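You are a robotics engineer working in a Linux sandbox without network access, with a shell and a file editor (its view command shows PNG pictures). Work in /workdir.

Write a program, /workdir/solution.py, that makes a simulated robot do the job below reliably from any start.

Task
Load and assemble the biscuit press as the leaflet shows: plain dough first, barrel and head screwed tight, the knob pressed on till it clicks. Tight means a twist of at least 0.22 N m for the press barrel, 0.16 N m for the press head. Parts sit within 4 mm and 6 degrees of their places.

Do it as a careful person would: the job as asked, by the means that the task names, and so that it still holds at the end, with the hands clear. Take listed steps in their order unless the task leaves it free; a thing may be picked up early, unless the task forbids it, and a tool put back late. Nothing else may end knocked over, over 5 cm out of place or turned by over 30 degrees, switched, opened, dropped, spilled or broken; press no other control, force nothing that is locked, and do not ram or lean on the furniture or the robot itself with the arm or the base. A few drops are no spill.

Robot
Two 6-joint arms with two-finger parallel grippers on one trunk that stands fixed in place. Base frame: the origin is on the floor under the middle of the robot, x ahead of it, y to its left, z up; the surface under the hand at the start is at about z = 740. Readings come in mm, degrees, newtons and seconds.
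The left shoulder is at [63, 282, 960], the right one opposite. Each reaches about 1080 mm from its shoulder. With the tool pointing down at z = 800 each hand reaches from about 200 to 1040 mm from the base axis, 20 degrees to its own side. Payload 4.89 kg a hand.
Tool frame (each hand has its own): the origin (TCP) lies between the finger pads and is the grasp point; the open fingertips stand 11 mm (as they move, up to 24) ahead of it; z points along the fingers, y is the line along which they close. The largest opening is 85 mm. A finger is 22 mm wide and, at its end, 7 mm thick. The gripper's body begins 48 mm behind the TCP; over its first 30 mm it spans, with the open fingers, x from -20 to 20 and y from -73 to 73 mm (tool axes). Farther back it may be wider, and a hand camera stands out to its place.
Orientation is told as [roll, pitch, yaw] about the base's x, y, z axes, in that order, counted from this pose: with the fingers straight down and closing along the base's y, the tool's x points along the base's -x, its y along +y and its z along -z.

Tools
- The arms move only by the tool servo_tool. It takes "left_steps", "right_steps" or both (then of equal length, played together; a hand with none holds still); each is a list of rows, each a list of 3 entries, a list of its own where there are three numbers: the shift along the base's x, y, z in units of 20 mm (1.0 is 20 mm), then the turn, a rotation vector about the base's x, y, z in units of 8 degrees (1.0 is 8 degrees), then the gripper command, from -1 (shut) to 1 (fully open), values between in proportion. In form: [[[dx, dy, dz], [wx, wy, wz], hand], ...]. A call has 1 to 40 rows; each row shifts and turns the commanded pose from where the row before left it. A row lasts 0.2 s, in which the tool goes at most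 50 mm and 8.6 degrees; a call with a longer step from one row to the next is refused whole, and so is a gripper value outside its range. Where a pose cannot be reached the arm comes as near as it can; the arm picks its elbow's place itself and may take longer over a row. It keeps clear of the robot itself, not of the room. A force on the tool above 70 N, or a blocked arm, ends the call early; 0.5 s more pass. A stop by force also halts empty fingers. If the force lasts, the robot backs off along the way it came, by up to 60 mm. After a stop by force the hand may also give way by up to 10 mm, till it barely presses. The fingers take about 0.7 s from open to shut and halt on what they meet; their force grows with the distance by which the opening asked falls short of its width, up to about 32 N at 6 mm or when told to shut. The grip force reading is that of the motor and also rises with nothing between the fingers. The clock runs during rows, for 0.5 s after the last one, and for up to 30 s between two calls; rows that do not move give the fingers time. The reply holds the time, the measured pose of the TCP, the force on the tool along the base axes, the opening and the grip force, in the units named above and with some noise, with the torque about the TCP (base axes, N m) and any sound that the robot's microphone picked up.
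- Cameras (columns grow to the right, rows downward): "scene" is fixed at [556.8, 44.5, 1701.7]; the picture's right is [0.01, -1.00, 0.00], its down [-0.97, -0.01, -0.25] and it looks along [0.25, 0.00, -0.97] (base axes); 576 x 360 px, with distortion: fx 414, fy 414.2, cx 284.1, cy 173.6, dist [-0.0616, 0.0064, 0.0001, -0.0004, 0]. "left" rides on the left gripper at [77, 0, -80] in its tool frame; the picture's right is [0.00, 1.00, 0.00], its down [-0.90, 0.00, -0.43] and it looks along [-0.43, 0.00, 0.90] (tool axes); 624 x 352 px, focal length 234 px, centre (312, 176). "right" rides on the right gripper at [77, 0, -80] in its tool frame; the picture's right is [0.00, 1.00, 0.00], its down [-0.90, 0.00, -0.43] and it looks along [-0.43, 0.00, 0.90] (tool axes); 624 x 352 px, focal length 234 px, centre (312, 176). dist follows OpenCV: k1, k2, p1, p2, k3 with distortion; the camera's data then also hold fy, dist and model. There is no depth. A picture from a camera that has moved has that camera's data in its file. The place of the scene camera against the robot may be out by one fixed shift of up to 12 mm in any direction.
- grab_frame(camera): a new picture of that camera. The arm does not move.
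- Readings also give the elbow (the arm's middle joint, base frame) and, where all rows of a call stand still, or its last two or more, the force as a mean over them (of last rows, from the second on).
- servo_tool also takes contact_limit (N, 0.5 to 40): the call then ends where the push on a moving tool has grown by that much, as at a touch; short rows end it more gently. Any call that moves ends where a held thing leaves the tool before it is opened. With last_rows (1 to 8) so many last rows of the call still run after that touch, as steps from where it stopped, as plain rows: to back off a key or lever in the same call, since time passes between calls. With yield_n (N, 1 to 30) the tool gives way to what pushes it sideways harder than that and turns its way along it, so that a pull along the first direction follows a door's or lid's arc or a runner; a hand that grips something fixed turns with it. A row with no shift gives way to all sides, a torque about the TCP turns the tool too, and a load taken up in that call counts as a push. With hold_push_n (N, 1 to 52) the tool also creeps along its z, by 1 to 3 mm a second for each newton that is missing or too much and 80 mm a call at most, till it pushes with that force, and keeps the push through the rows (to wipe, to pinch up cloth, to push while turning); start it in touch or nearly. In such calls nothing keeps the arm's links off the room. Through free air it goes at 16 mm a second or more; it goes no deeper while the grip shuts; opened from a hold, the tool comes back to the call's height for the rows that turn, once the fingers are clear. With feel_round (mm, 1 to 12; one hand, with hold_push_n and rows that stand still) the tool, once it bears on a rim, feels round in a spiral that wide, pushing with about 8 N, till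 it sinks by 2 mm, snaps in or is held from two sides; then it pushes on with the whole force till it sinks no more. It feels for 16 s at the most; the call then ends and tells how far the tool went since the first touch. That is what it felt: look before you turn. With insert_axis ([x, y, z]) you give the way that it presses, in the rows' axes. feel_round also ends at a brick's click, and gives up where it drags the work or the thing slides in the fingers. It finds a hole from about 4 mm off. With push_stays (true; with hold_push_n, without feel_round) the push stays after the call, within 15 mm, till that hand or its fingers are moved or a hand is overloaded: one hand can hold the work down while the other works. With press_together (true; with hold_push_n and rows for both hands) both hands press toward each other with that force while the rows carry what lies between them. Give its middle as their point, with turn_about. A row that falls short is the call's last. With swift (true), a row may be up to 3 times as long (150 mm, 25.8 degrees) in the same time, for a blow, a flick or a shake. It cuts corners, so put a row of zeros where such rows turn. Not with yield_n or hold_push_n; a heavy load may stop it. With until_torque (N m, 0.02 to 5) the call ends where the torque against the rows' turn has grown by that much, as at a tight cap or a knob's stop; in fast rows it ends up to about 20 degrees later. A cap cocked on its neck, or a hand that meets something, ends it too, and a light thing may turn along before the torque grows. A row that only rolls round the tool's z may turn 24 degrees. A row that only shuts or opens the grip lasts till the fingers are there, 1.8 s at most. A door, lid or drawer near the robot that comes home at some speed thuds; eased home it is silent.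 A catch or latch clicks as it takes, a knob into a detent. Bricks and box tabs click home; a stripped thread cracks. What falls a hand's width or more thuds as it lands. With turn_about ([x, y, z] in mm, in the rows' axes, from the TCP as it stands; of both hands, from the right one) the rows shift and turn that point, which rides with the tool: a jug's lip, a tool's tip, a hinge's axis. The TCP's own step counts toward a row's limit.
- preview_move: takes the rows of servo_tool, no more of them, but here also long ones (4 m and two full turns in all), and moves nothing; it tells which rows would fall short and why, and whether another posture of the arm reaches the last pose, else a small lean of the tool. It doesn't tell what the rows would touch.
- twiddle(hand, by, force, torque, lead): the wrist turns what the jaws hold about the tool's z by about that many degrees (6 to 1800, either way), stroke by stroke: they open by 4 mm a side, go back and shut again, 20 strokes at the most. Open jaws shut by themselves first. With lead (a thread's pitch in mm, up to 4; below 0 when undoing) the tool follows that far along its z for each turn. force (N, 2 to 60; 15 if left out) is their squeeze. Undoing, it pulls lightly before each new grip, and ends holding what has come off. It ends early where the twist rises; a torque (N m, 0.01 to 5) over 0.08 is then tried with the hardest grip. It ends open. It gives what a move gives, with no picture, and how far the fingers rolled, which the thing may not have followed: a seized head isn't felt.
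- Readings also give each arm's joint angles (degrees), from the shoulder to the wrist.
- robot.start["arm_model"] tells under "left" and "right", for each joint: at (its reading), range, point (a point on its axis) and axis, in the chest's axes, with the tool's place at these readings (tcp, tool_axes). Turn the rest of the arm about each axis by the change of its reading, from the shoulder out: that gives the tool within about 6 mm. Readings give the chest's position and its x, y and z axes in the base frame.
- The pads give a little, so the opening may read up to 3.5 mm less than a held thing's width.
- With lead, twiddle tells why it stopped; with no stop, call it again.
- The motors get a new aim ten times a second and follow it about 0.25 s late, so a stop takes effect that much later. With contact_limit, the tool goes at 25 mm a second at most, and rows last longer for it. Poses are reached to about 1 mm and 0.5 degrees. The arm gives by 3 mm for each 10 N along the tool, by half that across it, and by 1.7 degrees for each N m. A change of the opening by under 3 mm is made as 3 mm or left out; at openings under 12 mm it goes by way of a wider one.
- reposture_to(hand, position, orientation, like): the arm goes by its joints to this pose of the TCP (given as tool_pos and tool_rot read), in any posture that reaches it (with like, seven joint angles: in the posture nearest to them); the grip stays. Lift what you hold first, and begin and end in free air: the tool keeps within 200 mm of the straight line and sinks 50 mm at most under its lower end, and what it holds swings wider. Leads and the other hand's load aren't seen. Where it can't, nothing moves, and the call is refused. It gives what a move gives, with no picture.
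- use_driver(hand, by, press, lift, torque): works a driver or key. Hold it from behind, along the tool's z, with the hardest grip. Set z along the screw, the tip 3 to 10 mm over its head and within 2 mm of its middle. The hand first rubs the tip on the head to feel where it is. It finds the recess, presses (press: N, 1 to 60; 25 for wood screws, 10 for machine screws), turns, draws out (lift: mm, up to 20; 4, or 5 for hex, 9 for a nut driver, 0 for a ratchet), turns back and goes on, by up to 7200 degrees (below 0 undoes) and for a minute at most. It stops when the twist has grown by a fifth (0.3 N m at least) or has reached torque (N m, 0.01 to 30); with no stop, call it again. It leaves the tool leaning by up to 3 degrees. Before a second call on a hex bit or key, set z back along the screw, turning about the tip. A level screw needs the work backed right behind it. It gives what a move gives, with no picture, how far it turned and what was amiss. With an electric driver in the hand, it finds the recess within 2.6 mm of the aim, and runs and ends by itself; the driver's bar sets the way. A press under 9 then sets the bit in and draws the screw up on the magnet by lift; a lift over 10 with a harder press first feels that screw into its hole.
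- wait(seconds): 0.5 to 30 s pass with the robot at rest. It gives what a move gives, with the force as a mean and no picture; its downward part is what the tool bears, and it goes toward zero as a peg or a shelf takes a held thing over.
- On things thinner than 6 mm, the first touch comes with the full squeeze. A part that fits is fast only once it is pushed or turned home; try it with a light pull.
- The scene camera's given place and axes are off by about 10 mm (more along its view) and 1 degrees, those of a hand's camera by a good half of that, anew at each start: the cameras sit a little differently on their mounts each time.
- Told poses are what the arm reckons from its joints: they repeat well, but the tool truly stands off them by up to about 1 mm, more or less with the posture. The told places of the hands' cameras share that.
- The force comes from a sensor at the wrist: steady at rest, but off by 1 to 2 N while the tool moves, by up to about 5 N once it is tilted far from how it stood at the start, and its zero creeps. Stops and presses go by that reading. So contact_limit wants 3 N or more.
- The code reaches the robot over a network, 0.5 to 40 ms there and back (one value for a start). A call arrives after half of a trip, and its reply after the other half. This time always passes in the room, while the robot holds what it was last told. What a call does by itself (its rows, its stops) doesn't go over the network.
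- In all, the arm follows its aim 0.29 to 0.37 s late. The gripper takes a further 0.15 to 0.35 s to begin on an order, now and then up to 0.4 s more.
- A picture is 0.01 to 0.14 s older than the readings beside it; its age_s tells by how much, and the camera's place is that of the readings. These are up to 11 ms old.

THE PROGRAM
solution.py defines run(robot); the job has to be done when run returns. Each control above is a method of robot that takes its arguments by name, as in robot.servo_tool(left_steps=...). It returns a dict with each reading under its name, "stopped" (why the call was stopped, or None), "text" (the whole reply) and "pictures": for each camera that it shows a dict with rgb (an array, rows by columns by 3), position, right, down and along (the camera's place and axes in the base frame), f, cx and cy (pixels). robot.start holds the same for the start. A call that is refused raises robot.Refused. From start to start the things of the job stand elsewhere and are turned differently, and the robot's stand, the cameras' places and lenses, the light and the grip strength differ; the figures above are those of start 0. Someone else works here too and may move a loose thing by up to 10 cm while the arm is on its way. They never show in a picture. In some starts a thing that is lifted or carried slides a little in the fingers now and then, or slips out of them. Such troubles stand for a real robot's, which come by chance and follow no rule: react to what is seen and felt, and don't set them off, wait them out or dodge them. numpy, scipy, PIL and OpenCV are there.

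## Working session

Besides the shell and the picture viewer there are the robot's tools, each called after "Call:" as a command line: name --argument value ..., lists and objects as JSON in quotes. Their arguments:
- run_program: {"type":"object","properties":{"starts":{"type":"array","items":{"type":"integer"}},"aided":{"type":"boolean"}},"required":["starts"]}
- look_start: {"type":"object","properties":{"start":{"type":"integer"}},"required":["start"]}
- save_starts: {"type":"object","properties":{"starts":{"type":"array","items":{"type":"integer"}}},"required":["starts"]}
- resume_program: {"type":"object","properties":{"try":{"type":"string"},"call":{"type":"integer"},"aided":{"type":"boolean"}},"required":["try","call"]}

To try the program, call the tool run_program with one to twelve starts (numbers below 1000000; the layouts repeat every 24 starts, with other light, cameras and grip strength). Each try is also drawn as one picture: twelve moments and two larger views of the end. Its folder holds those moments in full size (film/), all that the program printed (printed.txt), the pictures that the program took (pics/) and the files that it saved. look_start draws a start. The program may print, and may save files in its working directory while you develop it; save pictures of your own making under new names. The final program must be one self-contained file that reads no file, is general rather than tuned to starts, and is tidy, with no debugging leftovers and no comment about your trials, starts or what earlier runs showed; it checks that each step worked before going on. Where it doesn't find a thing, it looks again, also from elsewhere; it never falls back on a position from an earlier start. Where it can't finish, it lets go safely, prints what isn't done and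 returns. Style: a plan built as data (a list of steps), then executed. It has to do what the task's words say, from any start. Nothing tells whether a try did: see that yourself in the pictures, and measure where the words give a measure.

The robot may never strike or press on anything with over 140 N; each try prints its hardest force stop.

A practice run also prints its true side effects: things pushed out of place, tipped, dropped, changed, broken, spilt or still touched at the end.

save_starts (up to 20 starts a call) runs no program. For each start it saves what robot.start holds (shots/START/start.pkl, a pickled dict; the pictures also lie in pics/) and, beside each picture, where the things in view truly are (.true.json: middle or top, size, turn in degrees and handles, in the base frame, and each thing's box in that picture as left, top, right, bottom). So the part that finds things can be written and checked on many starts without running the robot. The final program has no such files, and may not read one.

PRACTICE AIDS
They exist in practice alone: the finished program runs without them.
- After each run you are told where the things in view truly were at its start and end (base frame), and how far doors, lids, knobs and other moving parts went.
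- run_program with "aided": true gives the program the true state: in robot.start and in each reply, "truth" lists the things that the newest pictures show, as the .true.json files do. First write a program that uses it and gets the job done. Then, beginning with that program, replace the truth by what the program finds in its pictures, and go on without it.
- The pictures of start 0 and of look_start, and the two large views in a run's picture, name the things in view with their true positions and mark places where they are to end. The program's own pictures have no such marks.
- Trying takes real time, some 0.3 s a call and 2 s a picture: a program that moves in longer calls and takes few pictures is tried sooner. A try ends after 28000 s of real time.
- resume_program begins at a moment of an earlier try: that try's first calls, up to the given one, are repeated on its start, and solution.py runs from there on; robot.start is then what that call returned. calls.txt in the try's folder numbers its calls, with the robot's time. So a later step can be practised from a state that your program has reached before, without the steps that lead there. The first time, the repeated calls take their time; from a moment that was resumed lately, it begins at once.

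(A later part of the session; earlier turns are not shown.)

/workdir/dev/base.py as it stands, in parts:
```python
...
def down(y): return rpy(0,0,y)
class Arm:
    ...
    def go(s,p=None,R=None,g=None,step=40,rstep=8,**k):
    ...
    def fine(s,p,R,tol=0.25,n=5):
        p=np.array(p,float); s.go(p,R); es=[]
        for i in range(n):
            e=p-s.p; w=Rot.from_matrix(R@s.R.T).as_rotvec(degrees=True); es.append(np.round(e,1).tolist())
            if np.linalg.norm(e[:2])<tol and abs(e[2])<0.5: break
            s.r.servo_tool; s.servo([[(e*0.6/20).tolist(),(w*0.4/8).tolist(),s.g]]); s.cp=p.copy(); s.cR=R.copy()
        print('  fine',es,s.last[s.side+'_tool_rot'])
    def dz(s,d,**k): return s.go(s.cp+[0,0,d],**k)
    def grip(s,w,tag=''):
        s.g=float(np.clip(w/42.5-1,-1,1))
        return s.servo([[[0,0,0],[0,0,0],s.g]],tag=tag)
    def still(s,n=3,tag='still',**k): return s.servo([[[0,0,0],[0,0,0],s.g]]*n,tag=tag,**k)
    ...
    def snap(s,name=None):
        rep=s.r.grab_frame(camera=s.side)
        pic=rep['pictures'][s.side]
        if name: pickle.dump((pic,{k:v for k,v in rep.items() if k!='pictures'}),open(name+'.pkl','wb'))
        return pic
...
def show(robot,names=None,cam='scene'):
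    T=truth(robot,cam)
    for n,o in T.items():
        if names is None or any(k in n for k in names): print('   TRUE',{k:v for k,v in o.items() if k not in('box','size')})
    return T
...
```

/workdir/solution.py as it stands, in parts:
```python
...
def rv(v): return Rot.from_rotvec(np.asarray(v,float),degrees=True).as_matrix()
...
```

View /workdir/v.png

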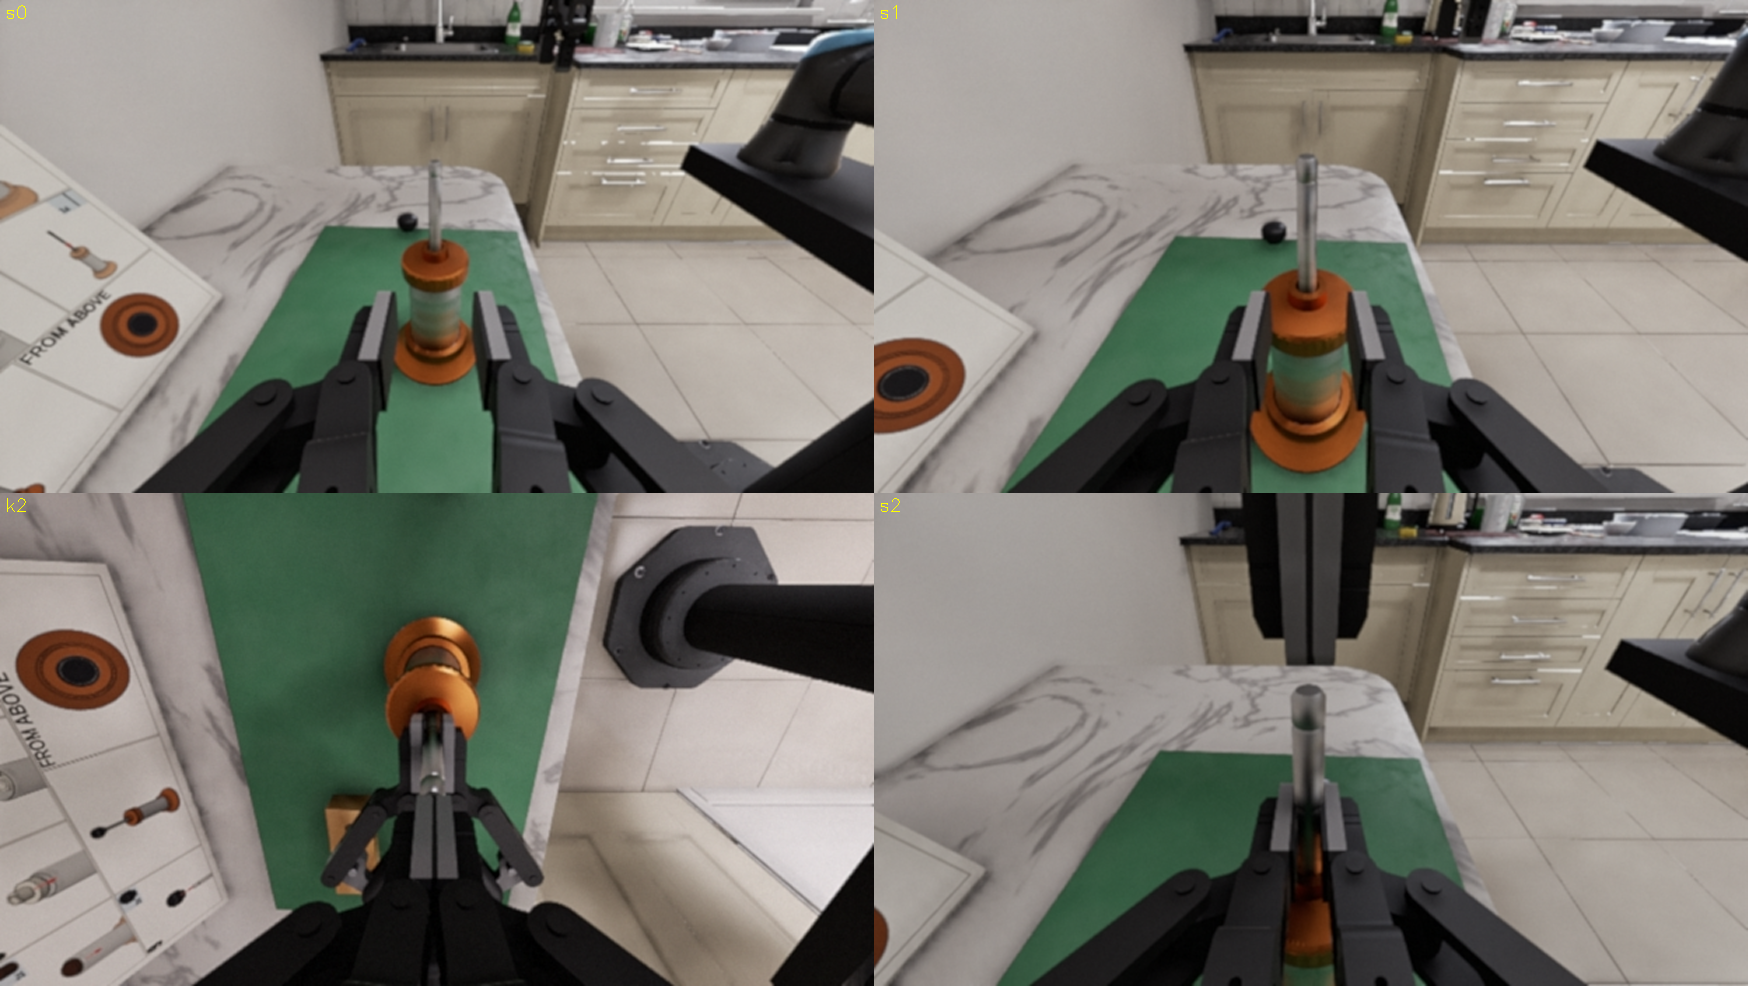

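```bash
cd /workdir; cat dev/base.py > solution.py; cat >> solution.py <<'EOF'
def run(robot):
    L=Arm(robot,'left'); R=Arm(robot,'right')
    F=[763,-6.0]
    R.grip(50); R.dz(-3); R.grip(0,'knob'); R.dz(30,step=15); R.go([763,-150,1020],down(90),step=25,tag='c'); R.go([*F,1020],step=25,tag='c'); R.fine([*F,990],down(90),n=2); R.snap('k2'); L.snap('s2'); show(robot,['rod','knob'],'left')
    if R.w<20: return
    R.dz(-25,step=1.5,contact_limit=3); R.still(); show(robot,['rod','knob'],'left')
    for i in range(22):
        rep=R.dz(-1); print('push',rep['right_tool_pos'],rep['right_contact_force'],rep['left_tool_pos'][2],[l for l in rep['text'].split('\n') if 'heard' in l])
        if i%5==4: show(robot,['rod','knob'],'left')
        if rep['right_contact_force'][2]>24: break
    show(robot,['rod','knob'],'left'); L.snap('s3')
EOF
```

```text
(no output)
```

Call:
resume_program --try "runs/017_start2" --call 343 --aided true

```text
start 2: the program ran to its end; ended at 561 s after 41 calls; force stops 0; side effects: press rod is still touched; press knob is still touched; picture: runs/018_start2/film.png
truly, at the start (base frame, mm): biscuit press foot middle [779.0, -33.0, 765.0], turned -21.0 degrees; star disc middle [854.0, 237.0, 793.0], turned -93.0 degrees; plain dough log middle [669.0, -38.0, 769.0], turned 25.0 degrees; cocoa dough log middle [673.0, -204.0, 769.0], turned -22.0 degrees; press piston middle [772.0, -137.0, 765.0], turned -19.0 degrees; press rod middle [851.0, 167.0, 813.0], turned -93.0 degrees; press barrel middle [768.0, 121.0, 802.0], turned -93.0 degrees; press head middle [907.0, 3.0, 765.0], turned -141.0 degrees; press knob middle [811.0, -246.0, 764.0], turned 17.0 degrees; green prep board middle [805.0, 49.0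, 746.0], turned -93.0 degrees; beech holder middle [853.0, 207.0, 772.0], turned -93.0 degrees
truly, at the end (base frame, mm): biscuit press foot middle [762.0, -6.0, 765.0], turned -75.0 degrees; press rod middle [763.0, -6.0, 904.0], turned -68.0 degrees; press barrel middle [762.0, -6.0, 820.0], turned -159.0 degrees; press head middle [762.0, -6.0, 874.0], turned -55.0 degrees; press knob middle [763.0, -6.0, 960.0], turned 107.0 degrees; green prep board middle [805.0, 49.0, 746.0], turned -93.0 degrees; beech holder middle [855.0, 206.0, 772.0], turned -91.0 degrees; biscuit press leaflet middle [1143.0, 116.0, 873.0], turned -91.0 degrees
 45.4
   TRUE {'name': 'press rod', 'centre': [763.0, -6.0, 910.0], 'yaw': -68.0, 'tilt': 0, 'foot_top_z': [855.0, 965.0]}
   TRUE {'name': 'press knob', 'centre': [763.0, -6.0, 967.0], 'yaw': 107.0, 'tilt': 0, 'foot_top_z': [954.0, 979.0]}
push [762.8, -5.8, 979.7] [0.2, -0.4, 0.8] 913.1 []
push [763.0, -5.9, 979.5] [0.2, -0.2, 2.2] 912.7 []
push [763.1, -6.0, 979.1] [-0.1, -0.3, 4.4] 912.3 []
push [763.2, -6.0, 978.7] [-0.4, -0.3, 6.0] 912.1 []
push [763.3, -6.0, 978.8] [-0.3, -0.3, 6.6] 912.1 []
   TRUE {'name': 'press rod', 'centre': [763.0, -6.0, 908.0], 'yaw': -68.0, 'tilt': 0, 'foot_top_z': [853.0, 963.0]}
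   TRUE {'name': 'press knob', 'centre': [763.0, -6.0, 965.0], 'yaw': 107.0, 'tilt': 0, 'foot_top_z': [953.0, 978.0]}
push [763.4, -6.0, 978.4] [-0.8, -0.8, 7.8] 911.8 []
push [763.1, -5.9, 978.0] [-1.3, -1.1, 9.4] 911.5 []
push [763.2, -5.9, 977.6] [-1.9, -1.1, 11.2] 911.2 []
push [763.2, -5.9, 977.6] [-1.8, -1.1, 11.9] 911.2 []
push [763.3, -5.9, 977.5] [-1.9, -1.4, 13.5] 911.1 []
   TRUE {'name': 'press rod', 'centre': [763.0, -6.0, 907.0], 'yaw': -68.0, 'tilt': 0, 'foot_top_z': [852.0, 962.0]}
   TRUE {'name': 'press knob', 'centre': [764.0, -6.0, 964.0], 'yaw': 107.0, 'tilt': 0, 'foot_top_z': [951.0, 977.0]}
push [763.4, -6.0, 977.5] [-2.4, -1.1, 14.9] 911.0 []
push [763.1, -5.9, 977.0] [-1.8, -1.7, 15.9] 910.5 []
push [763.5, -5.9, 976.8] [-2.8, -1.5, 16.6] 910.4 []
push [763.1, -5.9, 975.7] [-2.8, -2.2, 18.3] 910.3 ['heard: snap']
push [763.2, -6.0, 975.3] [-3.5, -2.1, 19.7] 909.8 []
   TRUE {'name': 'press rod', 'centre': [763.0, -6.0, 906.0], 'yaw': -68.0, 'tilt': 0, 'foot_top_z': [851.0, 961.0]}
   TRUE {'name': 'press knob', 'centre': [763.0, -6.0, 962.0], 'yaw': 107.0, 'tilt': 0, 'foot_top_z': [949.0, 974.0]}
push [763.1, -6.0, 974.9] [-3.7, -2.0, 20.7] 909.4 []
push [763.1, -6.0, 974.6] [-3.5, -1.8, 21.4] 908.9 []
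push [763.3, -5.8, 974.2] [-3.7, -1.9, 22.1] 908.5 []
push [763.0, -6.0, 973.5] [-4.1, -2.4, 23.8] 908.2 []
push [763.0, -6.0, 973.3] [-4.3, -2.1, 24.2] 908.0 []
   TRUE {'name': 'press rod', 'centre': [763.0, -6.0, 904.0], 'yaw': -68.0, 'tilt': 0, 'foot_top_z': [849.0, 959.0]}
   TRUE {'name': 'press knob', 'centre': [763.0, -6.0, 960.0], 'yaw': 107.0, 'tilt': 0, 'foot_top_z': [947.0, 972.0]}
   TRUE {'name': 'press rod', 'centre': [763.0, -6.0, 904.0], 'yaw': -68.0, 'tilt': 0, 'foot_top_z': [849.0, 959.0]}
   TRUE {'name': 'press knob', 'centre': [763.0, -6.0, 960.0], 'yaw': 107.0, 'tilt': 0, 'foot_top_z': [947.0, 972.0]}
```

```bash
cd /workdir
cat > dev/p1_core.py <<'EOF'
"""Loads and assembles the biscuit press with two arms.

The parts are found in the hand cameras' pictures by colour and outline. A part that lies, leans
or is far away is first stood up at a handy place. Every part is then put in from above. Lengths
are in mm, angles in degrees, forces in N, all in the base frame unless a name says otherwise.
"""
import math
from dataclasses import dataclass, field

import cv2
import numpy as np
from scipy.optimize import minimize
from scipy.spatial.transform import Rotation


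class Trouble(Exception):
    """A step did not work out; it may be tried again."""


# ---------------------------------------------------------------------------------- geometry

UP = np.array([0.0, 0.0, 1.0])
FINGERS_DOWN = np.diag([-1.0, 1.0, -1.0])


def unit(v):
    v = np.asarray(v, float)
    return v / np.maximum(np.linalg.norm(v, axis=-1, keepdims=True), 1e-9)


def norm(v):
    return np.linalg.norm(v, axis=-1)


def at_height(p, z):
    return np.array([p[0], p[1], z], float)


def heading(angle):
    return np.array([math.cos(math.radians(angle)), math.sin(math.radians(angle)), 0.0])


def azimuth(v):
    return math.degrees(math.atan2(v[1], v[0]))


def angle_between(a, b):
    return math.degrees(math.acos(np.clip(unit(a) @ unit(b), -1, 1)))


def turn(vector):
    return Rotation.from_rotvec(np.asarray(vector, float), degrees=True).as_matrix()


def turn_vector(matrix):
    return Rotation.from_matrix(matrix).as_rotvec(degrees=True)


def swing(a, b):
    """The shortest turn that takes direction a to direction b, as a rotation vector."""
    axis = np.cross(a, b)
    if norm(axis) < 1e-9:
        axis = np.cross(a, [1.0, 0.0, 0.0] if abs(a[0]) < 0.9 else [0.0, 1.0, 0.0])
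    return unit(axis) * angle_between(a, b)


def upright(yaw, lean=0.0):
    """Tool axes for fingers down; a lean tips them toward the yaw, with the camera below."""
    return turn(yaw * UP) @ turn([0, -lean, 0]) @ FINGERS_DOWN


def yaw_and_tilt(rot):
    tilt = swing(-UP, rot[:, 2])
    return azimuth(-(turn(-tilt) @ rot)[:, 0]), tilt


# ------------------------------------------------------------------------------- the hardware

FULL_OPENING = 85.0


def tip_length(opening):
    """How far the fingertips stand ahead of the TCP; they swing forward as they close."""
    return math.sqrt(57.5 ** 2 - (opening / 2 - 5.5) ** 2) - 33.0


def hand_blocks(opening):
    """The gripper with its camera as boxes in the tool frame: (low corner, high corner)."""
    tip, half = tip_length(opening), opening / 2
    knuckle = 58 + 15 * opening / FULL_OPENING
    side = [((-11, half, tip - 14), (11, half + 8, tip)),
            ((-11, half, tip - 30), (11, half + 15, tip - 14)),
            ((-14, half, tip - 56), (14, half + 26, tip - 30)),
            ((-20, 0, -80), (20, knuckle, tip - 62))]
    other = [((lo[0], -hi[1], lo[2]), (hi[0], -lo[1], hi[2])) for lo, hi in side]
    body = [((-38, -42, -145), (38, 42, -78)),
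            ((-64, -20, -145), (-38, 20, -98)),
            ((38, -8, -125), (70, 8, -88)),
            ((62, -18, -112), (104, 18, -70))]
    return np.array(side + other + body, float)


def hand_points(opening):
    """Points spread over the boxes of the gripper."""
    points = []
    for lo, hi in hand_blocks(opening):
        pitch = 7.5 if hi[2] > -30 else 16
        grid = np.stack(np.meshgrid(*[np.linspace(a, b, max(2, math.ceil((b - a) / pitch) + 1))
                                      for a, b in zip(lo, hi)]), -1).reshape(-1, 3)
        points.append(grid[((grid == lo) | (grid == hi)).any(1)])
    return np.vstack(points)


class Kinematics:
    """Closed-form joint angles of one arm in its elbow-up posture; the left is the mirrored right."""

    def __init__(self, start, side):
        model = start["arm_model"][side]
        point, axis = np.array(model["point"]), np.array(model["axis"])
        self.mirror = np.array([1.0, -1.0 if side == "left" else 1.0, 1.0])
        self.base = point[0] + start["chest position"]
        self.upper = norm(np.cross(point[3] - point[1], axis[1]))
        self.fore = norm(np.cross(point[4] - point[3], axis[1]))
        self.offset = abs((point[6] - point[0]) @ axis[1])
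        self.wrist = abs((point[6] - point[4]) @ axis[5])
        self.tool = abs((model["tcp"] - point[5]) @ axis[6])
        limits = np.array(model["range"])[[0, 1, 3, 4, 5, 6]]
        self.low, self.high = limits[:, 0] + 4, limits[:, 1] - 4
        self.low[[0, 2, 4]] = -30, 16, 12  # neither swung outward, stretched, nor wrist in line

    def solve(self, pos, rot):
        """Joint angles and points along the forearm and wrist, for any stack of poses."""
        rot = rot * self.mirror * self.mirror[:, None]
        x, z = rot[..., 0], rot[..., 2]
        centre = (pos - self.base) * self.mirror - self.tool * z
        reach = np.maximum(norm(centre[..., :2]), self.offset)
        pan = np.arctan2(centre[..., 1], centre[..., 0]) - np.arcsin(self.offset / reach)
        out = np.stack([np.cos(pan), np.sin(pan), 0 * pan], -1)
        inward = np.cross(UP, out)
        link = unit(np.cross(z, inward))
        wrist = centre - self.wrist * link - self.offset * inward
        bend = np.arccos(np.clip(((wrist ** 2).sum(-1) - self.upper ** 2 - self.fore ** 2)
                                 / (2 * self.upper * self.fore), -1, 1))
        lift = (np.arctan2((wrist * out).sum(-1), wrist[..., 2])
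                - np.arctan2(self.fore * np.sin(bend), self.upper + self.fore * np.cos(bend)))
        slope = np.arctan2(-link[..., 2], (link * out).sum(-1))
        roll = np.arctan2(-(x * np.cross(z, link)).sum(-1), -(x * link).sum(-1))
        flex = np.arccos(np.clip((z * inward).sum(-1), -1, 1))
        joints = np.degrees(np.stack([pan, lift, bend, lift + bend - slope, flex, roll], -1))
        elbow = self.upper * (np.sin(lift)[..., None] * out + np.cos(lift)[..., None] * UP)
        knee = wrist + self.offset * inward
        links = np.stack([(elbow + 3 * wrist) / 4, wrist - 25 * inward, wrist + 50 * inward,
                          knee - 20 * link, knee + 40 * link, centre - 20 * z, centre + 60 * z], -2)
        return joints, links * self.mirror + self.base

    def slack(self, pos, rot):
        """Degrees left to the nearest joint limit; below zero the pose is out of reach."""
        joints = self.solve(np.asarray(pos, float), rot)[0]
        return np.minimum(joints - self.low, self.high - joints).min(-1)


class Hand:
    """One arm with its gripper: keeps the commanded pose and turns poses into rows."""

    def __init__(self, robot, side):
        self.robot, self.side = robot, side
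        self.kin = Kinematics(robot.start, side)
        self.lens_shift, self.lens_turn = np.zeros(3), np.eye(3)  # camera correction, tool frame
        self.sounds = []
        self.take(robot.start)
        self.sync()
        self.asked = min(self.opening, FULL_OPENING)

    def take(self, reply):
        get = lambda name: np.array(reply[f"{self.side}_{name}"], float)
        self.pos, self.force, self.torque = get("tool_pos"), get("contact_force"), get("torque")
        self.rot = Rotation.from_euler("xyz", get("tool_rot"), degrees=True).as_matrix() @ FINGERS_DOWN
        self.opening, self.squeeze = float(get("gripper_width")), float(get("grasp_force"))
        self.stopped = reply.get("stopped") or ""
        self.sounds += [line[6:].strip() for line in reply["text"].splitlines() if line.startswith("heard:")]

    def sync(self):
        self.aim_pos, self.aim_rot = self.pos.copy(), self.rot.copy()

    def play(self, steps, **options):
        """Runs (shift, turn) steps as rows; tells whether they all ran."""
        grip = float(np.clip(self.asked / FULL_OPENING * 2 - 1, -1, 1))
        for first in range(0, len(steps), 40):
            batch = steps[first:first + 40]
            rows = [[(np.asarray(shift) / 20).tolist(), (np.asarray(spin) / 8).tolist(), grip]
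                    for shift, spin in batch]
            self.take(self.robot.servo_tool(**{self.side + "_steps": rows}, **options))
            for shift, spin in batch:
                self.aim_pos, self.aim_rot = self.aim_pos + shift, turn(spin) @ self.aim_rot
            if self.stopped or "hold_push_n" in options:
                self.sync()
            if self.stopped:
                return False
        return True

    def rest(self, rows=3, **options):
        return self.play([(np.zeros(3), np.zeros(3))] * rows, **options)

    def grip(self, opening):
        self.asked = opening
        if not self.rest(1):
            self.rest(3)

    def route(self, start, goal, stride=40.0):
        """Poses along a straight line, turning the way round that the wrist allows, or None."""
        (pos0, rot0), (pos1, rot1) = start, goal
        (yaw0, tilt0), (yaw1, tilt1) = yaw_and_tilt(rot0), yaw_and_tilt(rot1)
        short = (yaw1 - yaw0 + 180) % 360 - 180
        for spin in (short, short - math.copysign(360, short)):
            count = max(1, math.ceil(max(norm(pos1 - pos0) / stride, (abs(spin) + norm(tilt1 - tilt0)) / 8.3)))
            share = np.arange(count + 1)[:, None] / count
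            pos = pos0 + share * (pos1 - pos0)
            rot = turn(tilt0 + share * (tilt1 - tilt0)) @ turn((yaw0 + share * spin) * UP) @ FINGERS_DOWN
            joints = self.kin.solve(pos, rot)[0]
            inside = (joints > self.kin.low - 4) & (joints < self.kin.high + 3)
            if inside[1:].all() and np.abs(np.diff(joints, axis=0)).max() < 45:
                return pos, rot
        return None

    def follow(self, pos, rot, **options):
        steps = zip(np.diff(pos, axis=0), turn_vector(rot[1:] @ rot[:-1].transpose(0, 2, 1)))
        return self.play(list(steps), **options)

    def go(self, pos=None, rot=None, stride=40.0, **options):
        """Moves straight to a pose; tells whether it got there without a stop."""
        goal = (self.aim_pos if pos is None else np.asarray(pos, float), self.aim_rot if rot is None else rot)
        path = self.route((self.aim_pos, self.aim_rot), goal, stride)
        if path is None:
            raise Trouble(f"the {self.side} hand cannot reach {np.round(goal[0])}")
        return self.follow(*path, **options)

    def rise(self, by, **options):
        return self.go(self.aim_pos + by * UP, **options)

    def settle(self, pos, rot, within=0.35, tries=8):
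        """Nudges the tool until it reads the pose; the joints stick by about half a millimetre."""
        self.go(pos, rot, stride=10)
        for _ in range(tries):
            miss, askew = pos - self.pos, turn_vector(rot @ self.rot.T)
            if norm(miss[:2]) < within and abs(miss[2]) < 0.7 and norm(askew) < 0.6:
                break
            if norm(miss) > 8:
                raise Trouble(f"the {self.side} hand is held up")
            self.play([(0.6 * miss, 0.4 * askew)])
        self.aim_pos, self.aim_rot = np.array(pos, float), rot
EOF
cat > dev/t_ik.py <<'EOF'
import pickle; exec(open('/workdir/dev/p1_core.py').read())
s=pickle.load(open('/workdir/shots/2/start.pkl','rb'))
for side in('left','right'):
    k=Kinematics(s,side); print(k.upper,k.fore,k.offset,k.wrist,k.tool)
    R=Rotation.from_euler('xyz',s[side+'_tool_rot'],degrees=True).as_matrix()@FINGERS_DOWN
    print(k.solve(np.array(s[side+'_tool_pos']),R)[0].round(1),s[side+'_joint angles'])
e=lambda a:Rotation.from_euler('xyz',a,degrees=True).as_matrix()@FINGERS_DOWN
print(Kinematics(s,'right').solve(np.array([761.9,-19.3,830.2]),e([-0.5,75.2,-90.5]))[0].round(1),[2.7, 58.8, 82.2, 151.0, 15.1, 100.4])
print(Kinematics(s,'left').solve(np.array([762.0, 6.6, 914.0]),e([0.8, 80.2, 91.0]))[0].round(1),[3.3, 54.6, 82.0, 156.0, 10.4, 109.9])
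print(tip_length(85),tip_length(49),len(hand_points(50)))
EOF
python3 dev/t_ik.py
```

```text
425.00226003179205 391.99787813674766 134.06988 100.02333000000002 242.04595
[ 13.5   6.  100.5 106.5  90.   13.5] [13.4, 6.0, 0.0, 100.6, 106.6, 90.0, 13.5]
424.9464544287212 391.91816894109314 134.0973 99.99616999999999 242.02278
[  3.1  -5.8 105.6  99.8  90.    3.1] [3.1, -5.8, 0.0, 105.6, 99.8, 90.0, 3.2]
[  2.6  58.9  82.2 150.9  15.  100.3] [2.7, 58.8, 82.2, 151.0, 15.1, 100.4]
[  3.3  54.6  82.  156.1  10.4 110. ] [3.3, 54.6, 82.0, 156.0, 10.4, 109.9]
11.014202253363628 21.270157545376634 808
```

```bash
cd /workdir; ls; ls dev runs shots | head -100; cat dev/p1_core.py
```

```text
dev
m0.png
m1.png
pics
runs
shots
solution.py
start0
v.png
dev:
base.py
mont.py
p1_core.py
t_ik.py

runs:
003_start0
004_start0
005_start2
006_start2
007_start2
008_start2
009_start2
010_start2
011_start2
012_start2
013_start2
014_start2
015_start2
016_start2
017_start2
018_start2

shots:
0
1
10
11
12
13
14
15
16
17
18
19
2
20
21
22
23
3
4
5
6
7
8
9
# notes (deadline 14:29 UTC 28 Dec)
Leaflet: 1 foot,2 disc,3 barrel(screw),4 plain,5 cocoa,6 piston(boss up),7 head(screw),8 rod,9 knob.
dev/base.py = exploration lib (cat it + run() into solution.py); dev/mont.py montage -> v.png. shots/0..23 saved starts.
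board top z=752, table 740. fingertip offset tip(w) in base.py verified. foot loose (2.5N), may be moved freely (no side effect).
foot: 92 dia,27 high, collar dia 64 z+16..27, seat z+16. disc on pedestal (z792-794), grip edges w=45, release w/ tips on rim -> drops in.
barrel 49x100 symmetric; thread starts with bottom at 778, seats at 770, pitch 2.5 (~3.05 turns). running torque .03; foot slips at T=0.0113*(push+3).
pads slip at ~26N axial (grip reading 44). twiddle slow (11 s/120deg). hold_push leaves commanded pose deeper.
layout oddities: knob on side/upside down off board (4,9,12,20,22), piston tilted on edge(16,19), cocoa lying/tilted(16,20); barrel lying in 10 of 24.
rim-pressing tighten FAILS. Two-hand works (run 012): L holds barrel from top yaw -80, lifts 50; R = rv([75,0,0])@down(-90), grips collar (contact 13 ahead of TCP at collar top-2); torque up to .9 no strip; 2deg=.25Nm.
rows that ONLY roll may be 24deg. 
"""Loads and assembles the biscuit press with two arms.

The parts are found in the hand cameras' pictures by colour and outline. A part that lies, leans
or is far away is first stood up at a handy place. Every part is then put in from above. Lengths
are in mm, angles in degrees, forces in N, all in the base frame unless a name says otherwise.
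"""
import math
from dataclasses import dataclass, field

import cv2
import numpy as np
from scipy.optimize import minimize
from scipy.spatial.transform import Rotation


class Trouble(Exception):
    """A step did not work out; it may be tried again."""


# ---------------------------------------------------------------------------------- geometry

UP = np.array([0.0, 0.0, 1.0])
FINGERS_DOWN = np.diag([-1.0, 1.0, -1.0])


def unit(v):
    v = np.asarray(v, float)
    return v / np.maximum(np.linalg.norm(v, axis=-1, keepdims=True), 1e-9)


def norm(v):
    return np.linalg.norm(v, axis=-1)


def at_height(p, z):
    return np.array([p[0], p[1], z], float)


def heading(angle):
    return np.array([math.cos(math.radians(angle)), math.sin(math.radians(angle)), 0.0])


def azimuth(v):
    return math.degrees(math.atan2(v[1], v[0]))


def angle_between(a, b):
    return math.degrees(math.acos(np.clip(unit(a) @ unit(b), -1, 1)))


def turn(vector):
    return Rotation.from_rotvec(np.asarray(vector, float), degrees=True).as_matrix()


def turn_vector(matrix):
    return Rotation.from_matrix(matrix).as_rotvec(degrees=True)


def swing(a, b):
    """The shortest turn that takes direction a to direction b, as a rotation vector."""
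    axis = np.cross(a, b)
    if norm(axis) < 1e-9:
        axis = np.cross(a, [1.0, 0.0, 0.0] if abs(a[0]) < 0.9 else [0.0, 1.0, 0.0])
    return unit(axis) * angle_between(a, b)


def upright(yaw, lean=0.0):
    """Tool axes for fingers down; a lean tips them toward the yaw, with the camera below."""
    return turn(yaw * UP) @ turn([0, -lean, 0]) @ FINGERS_DOWN


def yaw_and_tilt(rot):
    tilt = swing(-UP, rot[:, 2])
    return azimuth(-(turn(-tilt) @ rot)[:, 0]), tilt


# ------------------------------------------------------------------------------- the hardware

FULL_OPENING = 85.0


def tip_length(opening):
    """How far the fingertips stand ahead of the TCP; they swing forward as they close."""
    return math.sqrt(57.5 ** 2 - (opening / 2 - 5.5) ** 2) - 33.0


def hand_blocks(opening):
    """The gripper with its camera as boxes in the tool frame: (low corner, high corner)."""
    tip, half = tip_length(opening), opening / 2
    knuckle = 58 + 15 * opening / FULL_OPENING
    side = [((-11, half, tip - 14), (11, half + 8, tip)),
            ((-11, half, tip - 30), (11, half + 15, tip - 14)),
            ((-14, half, tip - 56), (14, half + 26, tip - 30)),
            ((-20, 0, -80), (20, knuckle, tip - 62))]
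    other = [((lo[0], -hi[1], lo[2]), (hi[0], -lo[1], hi[2])) for lo, hi in side]
    body = [((-38, -42, -145), (38, 42, -78)),
            ((-64, -20, -145), (-38, 20, -98)),
            ((38, -8, -125), (70, 8, -88)),
            ((62, -18, -112), (104, 18, -70))]
    return np.array(side + other + body, float)


def hand_points(opening):
    """Points spread over the boxes of the gripper."""
    points = []
    for lo, hi in hand_blocks(opening):
        pitch = 7.5 if hi[2] > -30 else 16
        grid = np.stack(np.meshgrid(*[np.linspace(a, b, max(2, math.ceil((b - a) / pitch) + 1))
                                      for a, b in zip(lo, hi)]), -1).reshape(-1, 3)
        points.append(grid[((grid == lo) | (grid == hi)).any(1)])
    return np.vstack(points)


class Kinematics:
    """Closed-form joint angles of one arm in its elbow-up posture; the left is the mirrored right."""

    def __init__(self, start, side):
        model = start["arm_model"][side]
        point, axis = np.array(model["point"]), np.array(model["axis"])
        self.mirror = np.array([1.0, -1.0 if side == "left" else 1.0, 1.0])
        self.base = point[0] + start["chest position"]
        self.upper = norm(np.cross(point[3] - point[1], axis[1]))
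        self.fore = norm(np.cross(point[4] - point[3], axis[1]))
        self.offset = abs((point[6] - point[0]) @ axis[1])
        self.wrist = abs((point[6] - point[4]) @ axis[5])
        self.tool = abs((model["tcp"] - point[5]) @ axis[6])
        limits = np.array(model["range"])[[0, 1, 3, 4, 5, 6]]
        self.low, self.high = limits[:, 0] + 4, limits[:, 1] - 4
        self.low[[0, 2, 4]] = -30, 16, 12  # neither swung outward, stretched, nor wrist in line

    def solve(self, pos, rot):
        """Joint angles and points along the forearm and wrist, for any stack of poses."""
        rot = rot * self.mirror * self.mirror[:, None]
        x, z = rot[..., 0], rot[..., 2]
        centre = (pos - self.base) * self.mirror - self.tool * z
        reach = np.maximum(norm(centre[..., :2]), self.offset)
        pan = np.arctan2(centre[..., 1], centre[..., 0]) - np.arcsin(self.offset / reach)
        out = np.stack([np.cos(pan), np.sin(pan), 0 * pan], -1)
        inward = np.cross(UP, out)
        link = unit(np.cross(z, inward))
        wrist = centre - self.wrist * link - self.offset * inward
        bend = np.arccos(np.clip(((wrist ** 2).sum(-1) - self.upper ** 2 - self.fore ** 2)
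                                 / (2 * self.upper * self.fore), -1, 1))
        lift = (np.arctan2((wrist * out).sum(-1), wrist[..., 2])
                - np.arctan2(self.fore * np.sin(bend), self.upper + self.fore * np.cos(bend)))
        slope = np.arctan2(-link[..., 2], (link * out).sum(-1))
        roll = np.arctan2(-(x * np.cross(z, link)).sum(-1), -(x * link).sum(-1))
        flex = np.arccos(np.clip((z * inward).sum(-1), -1, 1))
        joints = np.degrees(np.stack([pan, lift, bend, lift + bend - slope, flex, roll], -1))
        elbow = self.upper * (np.sin(lift)[..., None] * out + np.cos(lift)[..., None] * UP)
        knee = wrist + self.offset * inward
        links = np.stack([(elbow + 3 * wrist) / 4, wrist - 25 * inward, wrist + 50 * inward,
                          knee - 20 * link, knee + 40 * link, centre - 20 * z, centre + 60 * z], -2)
        return joints, links * self.mirror + self.base

    def slack(self, pos, rot):
        """Degrees left to the nearest joint limit; below zero the pose is out of reach."""
        joints = self.solve(np.asarray(pos, float), rot)[0]
        return np.minimum(joints - self.low, self.high - joints).min(-1)


class Hand:
    """One arm with its gripper: keeps the commanded pose and turns poses into rows."""

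    def __init__(self, robot, side):
        self.robot, self.side = robot, side
        self.kin = Kinematics(robot.start, side)
        self.lens_shift, self.lens_turn = np.zeros(3), np.eye(3)  # camera correction, tool frame
        self.sounds = []
        self.take(robot.start)
        self.sync()
        self.asked = min(self.opening, FULL_OPENING)

    def take(self, reply):
        get = lambda name: np.array(reply[f"{self.side}_{name}"], float)
        self.pos, self.force, self.torque = get("tool_pos"), get("contact_force"), get("torque")
        self.rot = Rotation.from_euler("xyz", get("tool_rot"), degrees=True).as_matrix() @ FINGERS_DOWN
        self.opening, self.squeeze = float(get("gripper_width")), float(get("grasp_force"))
        self.stopped = reply.get("stopped") or ""
        self.sounds += [line[6:].strip() for line in reply["text"].splitlines() if line.startswith("heard:")]

    def sync(self):
        self.aim_pos, self.aim_rot = self.pos.copy(), self.rot.copy()

    def play(self, steps, **options):
        """Runs (shift, turn) steps as rows; tells whether they all ran."""
        grip = float(np.clip(self.asked / FULL_OPENING * 2 - 1, -1, 1))
        for first in range(0, len(steps), 40):
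            batch = steps[first:first + 40]
            rows = [[(np.asarray(shift) / 20).tolist(), (np.asarray(spin) / 8).tolist(), grip]
                    for shift, spin in batch]
            self.take(self.robot.servo_tool(**{self.side + "_steps": rows}, **options))
            for shift, spin in batch:
                self.aim_pos, self.aim_rot = self.aim_pos + shift, turn(spin) @ self.aim_rot
            if self.stopped or "hold_push_n" in options:
                self.sync()
            if self.stopped:
                return False
        return True

    def rest(self, rows=3, **options):
        return self.play([(np.zeros(3), np.zeros(3))] * rows, **options)

    def grip(self, opening):
        self.asked = opening
        if not self.rest(1):
            self.rest(3)

    def route(self, start, goal, stride=40.0):
        """Poses along a straight line, turning the way round that the wrist allows, or None."""
        (pos0, rot0), (pos1, rot1) = start, goal
        (yaw0, tilt0), (yaw1, tilt1) = yaw_and_tilt(rot0), yaw_and_tilt(rot1)
        short = (yaw1 - yaw0 + 180) % 360 - 180
        for spin in (short, short - math.copysign(360, short)):
            count = max(1, math.ceil(max(norm(pos1 - pos0) / stride, (abs(spin) + norm(tilt1 - tilt0)) / 8.3)))
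            share = np.arange(count + 1)[:, None] / count
            pos = pos0 + share * (pos1 - pos0)
            rot = turn(tilt0 + share * (tilt1 - tilt0)) @ turn((yaw0 + share * spin) * UP) @ FINGERS_DOWN
            joints = self.kin.solve(pos, rot)[0]
            inside = (joints > self.kin.low - 4) & (joints < self.kin.high + 3)
            if inside[1:].all() and np.abs(np.diff(joints, axis=0)).max() < 45:
                return pos, rot
        return None

    def follow(self, pos, rot, **options):
        steps = zip(np.diff(pos, axis=0), turn_vector(rot[1:] @ rot[:-1].transpose(0, 2, 1)))
        return self.play(list(steps), **options)

    def go(self, pos=None, rot=None, stride=40.0, **options):
        """Moves straight to a pose; tells whether it got there without a stop."""
        goal = (self.aim_pos if pos is None else np.asarray(pos, float), self.aim_rot if rot is None else rot)
        path = self.route((self.aim_pos, self.aim_rot), goal, stride)
        if path is None:
            raise Trouble(f"the {self.side} hand cannot reach {np.round(goal[0])}")
        return self.follow(*path, **options)

    def rise(self, by, **options):
        return self.go(self.aim_pos + by * UP, **options)

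    def settle(self, pos, rot, within=0.35, tries=8):
        """Nudges the tool until it reads the pose; the joints stick by about half a millimetre."""
        self.go(pos, rot, stride=10)
        for _ in range(tries):
            miss, askew = pos - self.pos, turn_vector(rot @ self.rot.T)
            if norm(miss[:2]) < within and abs(miss[2]) < 0.7 and norm(askew) < 0.6:
                break
            if norm(miss) > 8:
                raise Trouble(f"the {self.side} hand is held up")
            self.play([(0.6 * miss, 0.4 * askew)])
        self.aim_pos, self.aim_rot = np.array(pos, float), rot
```

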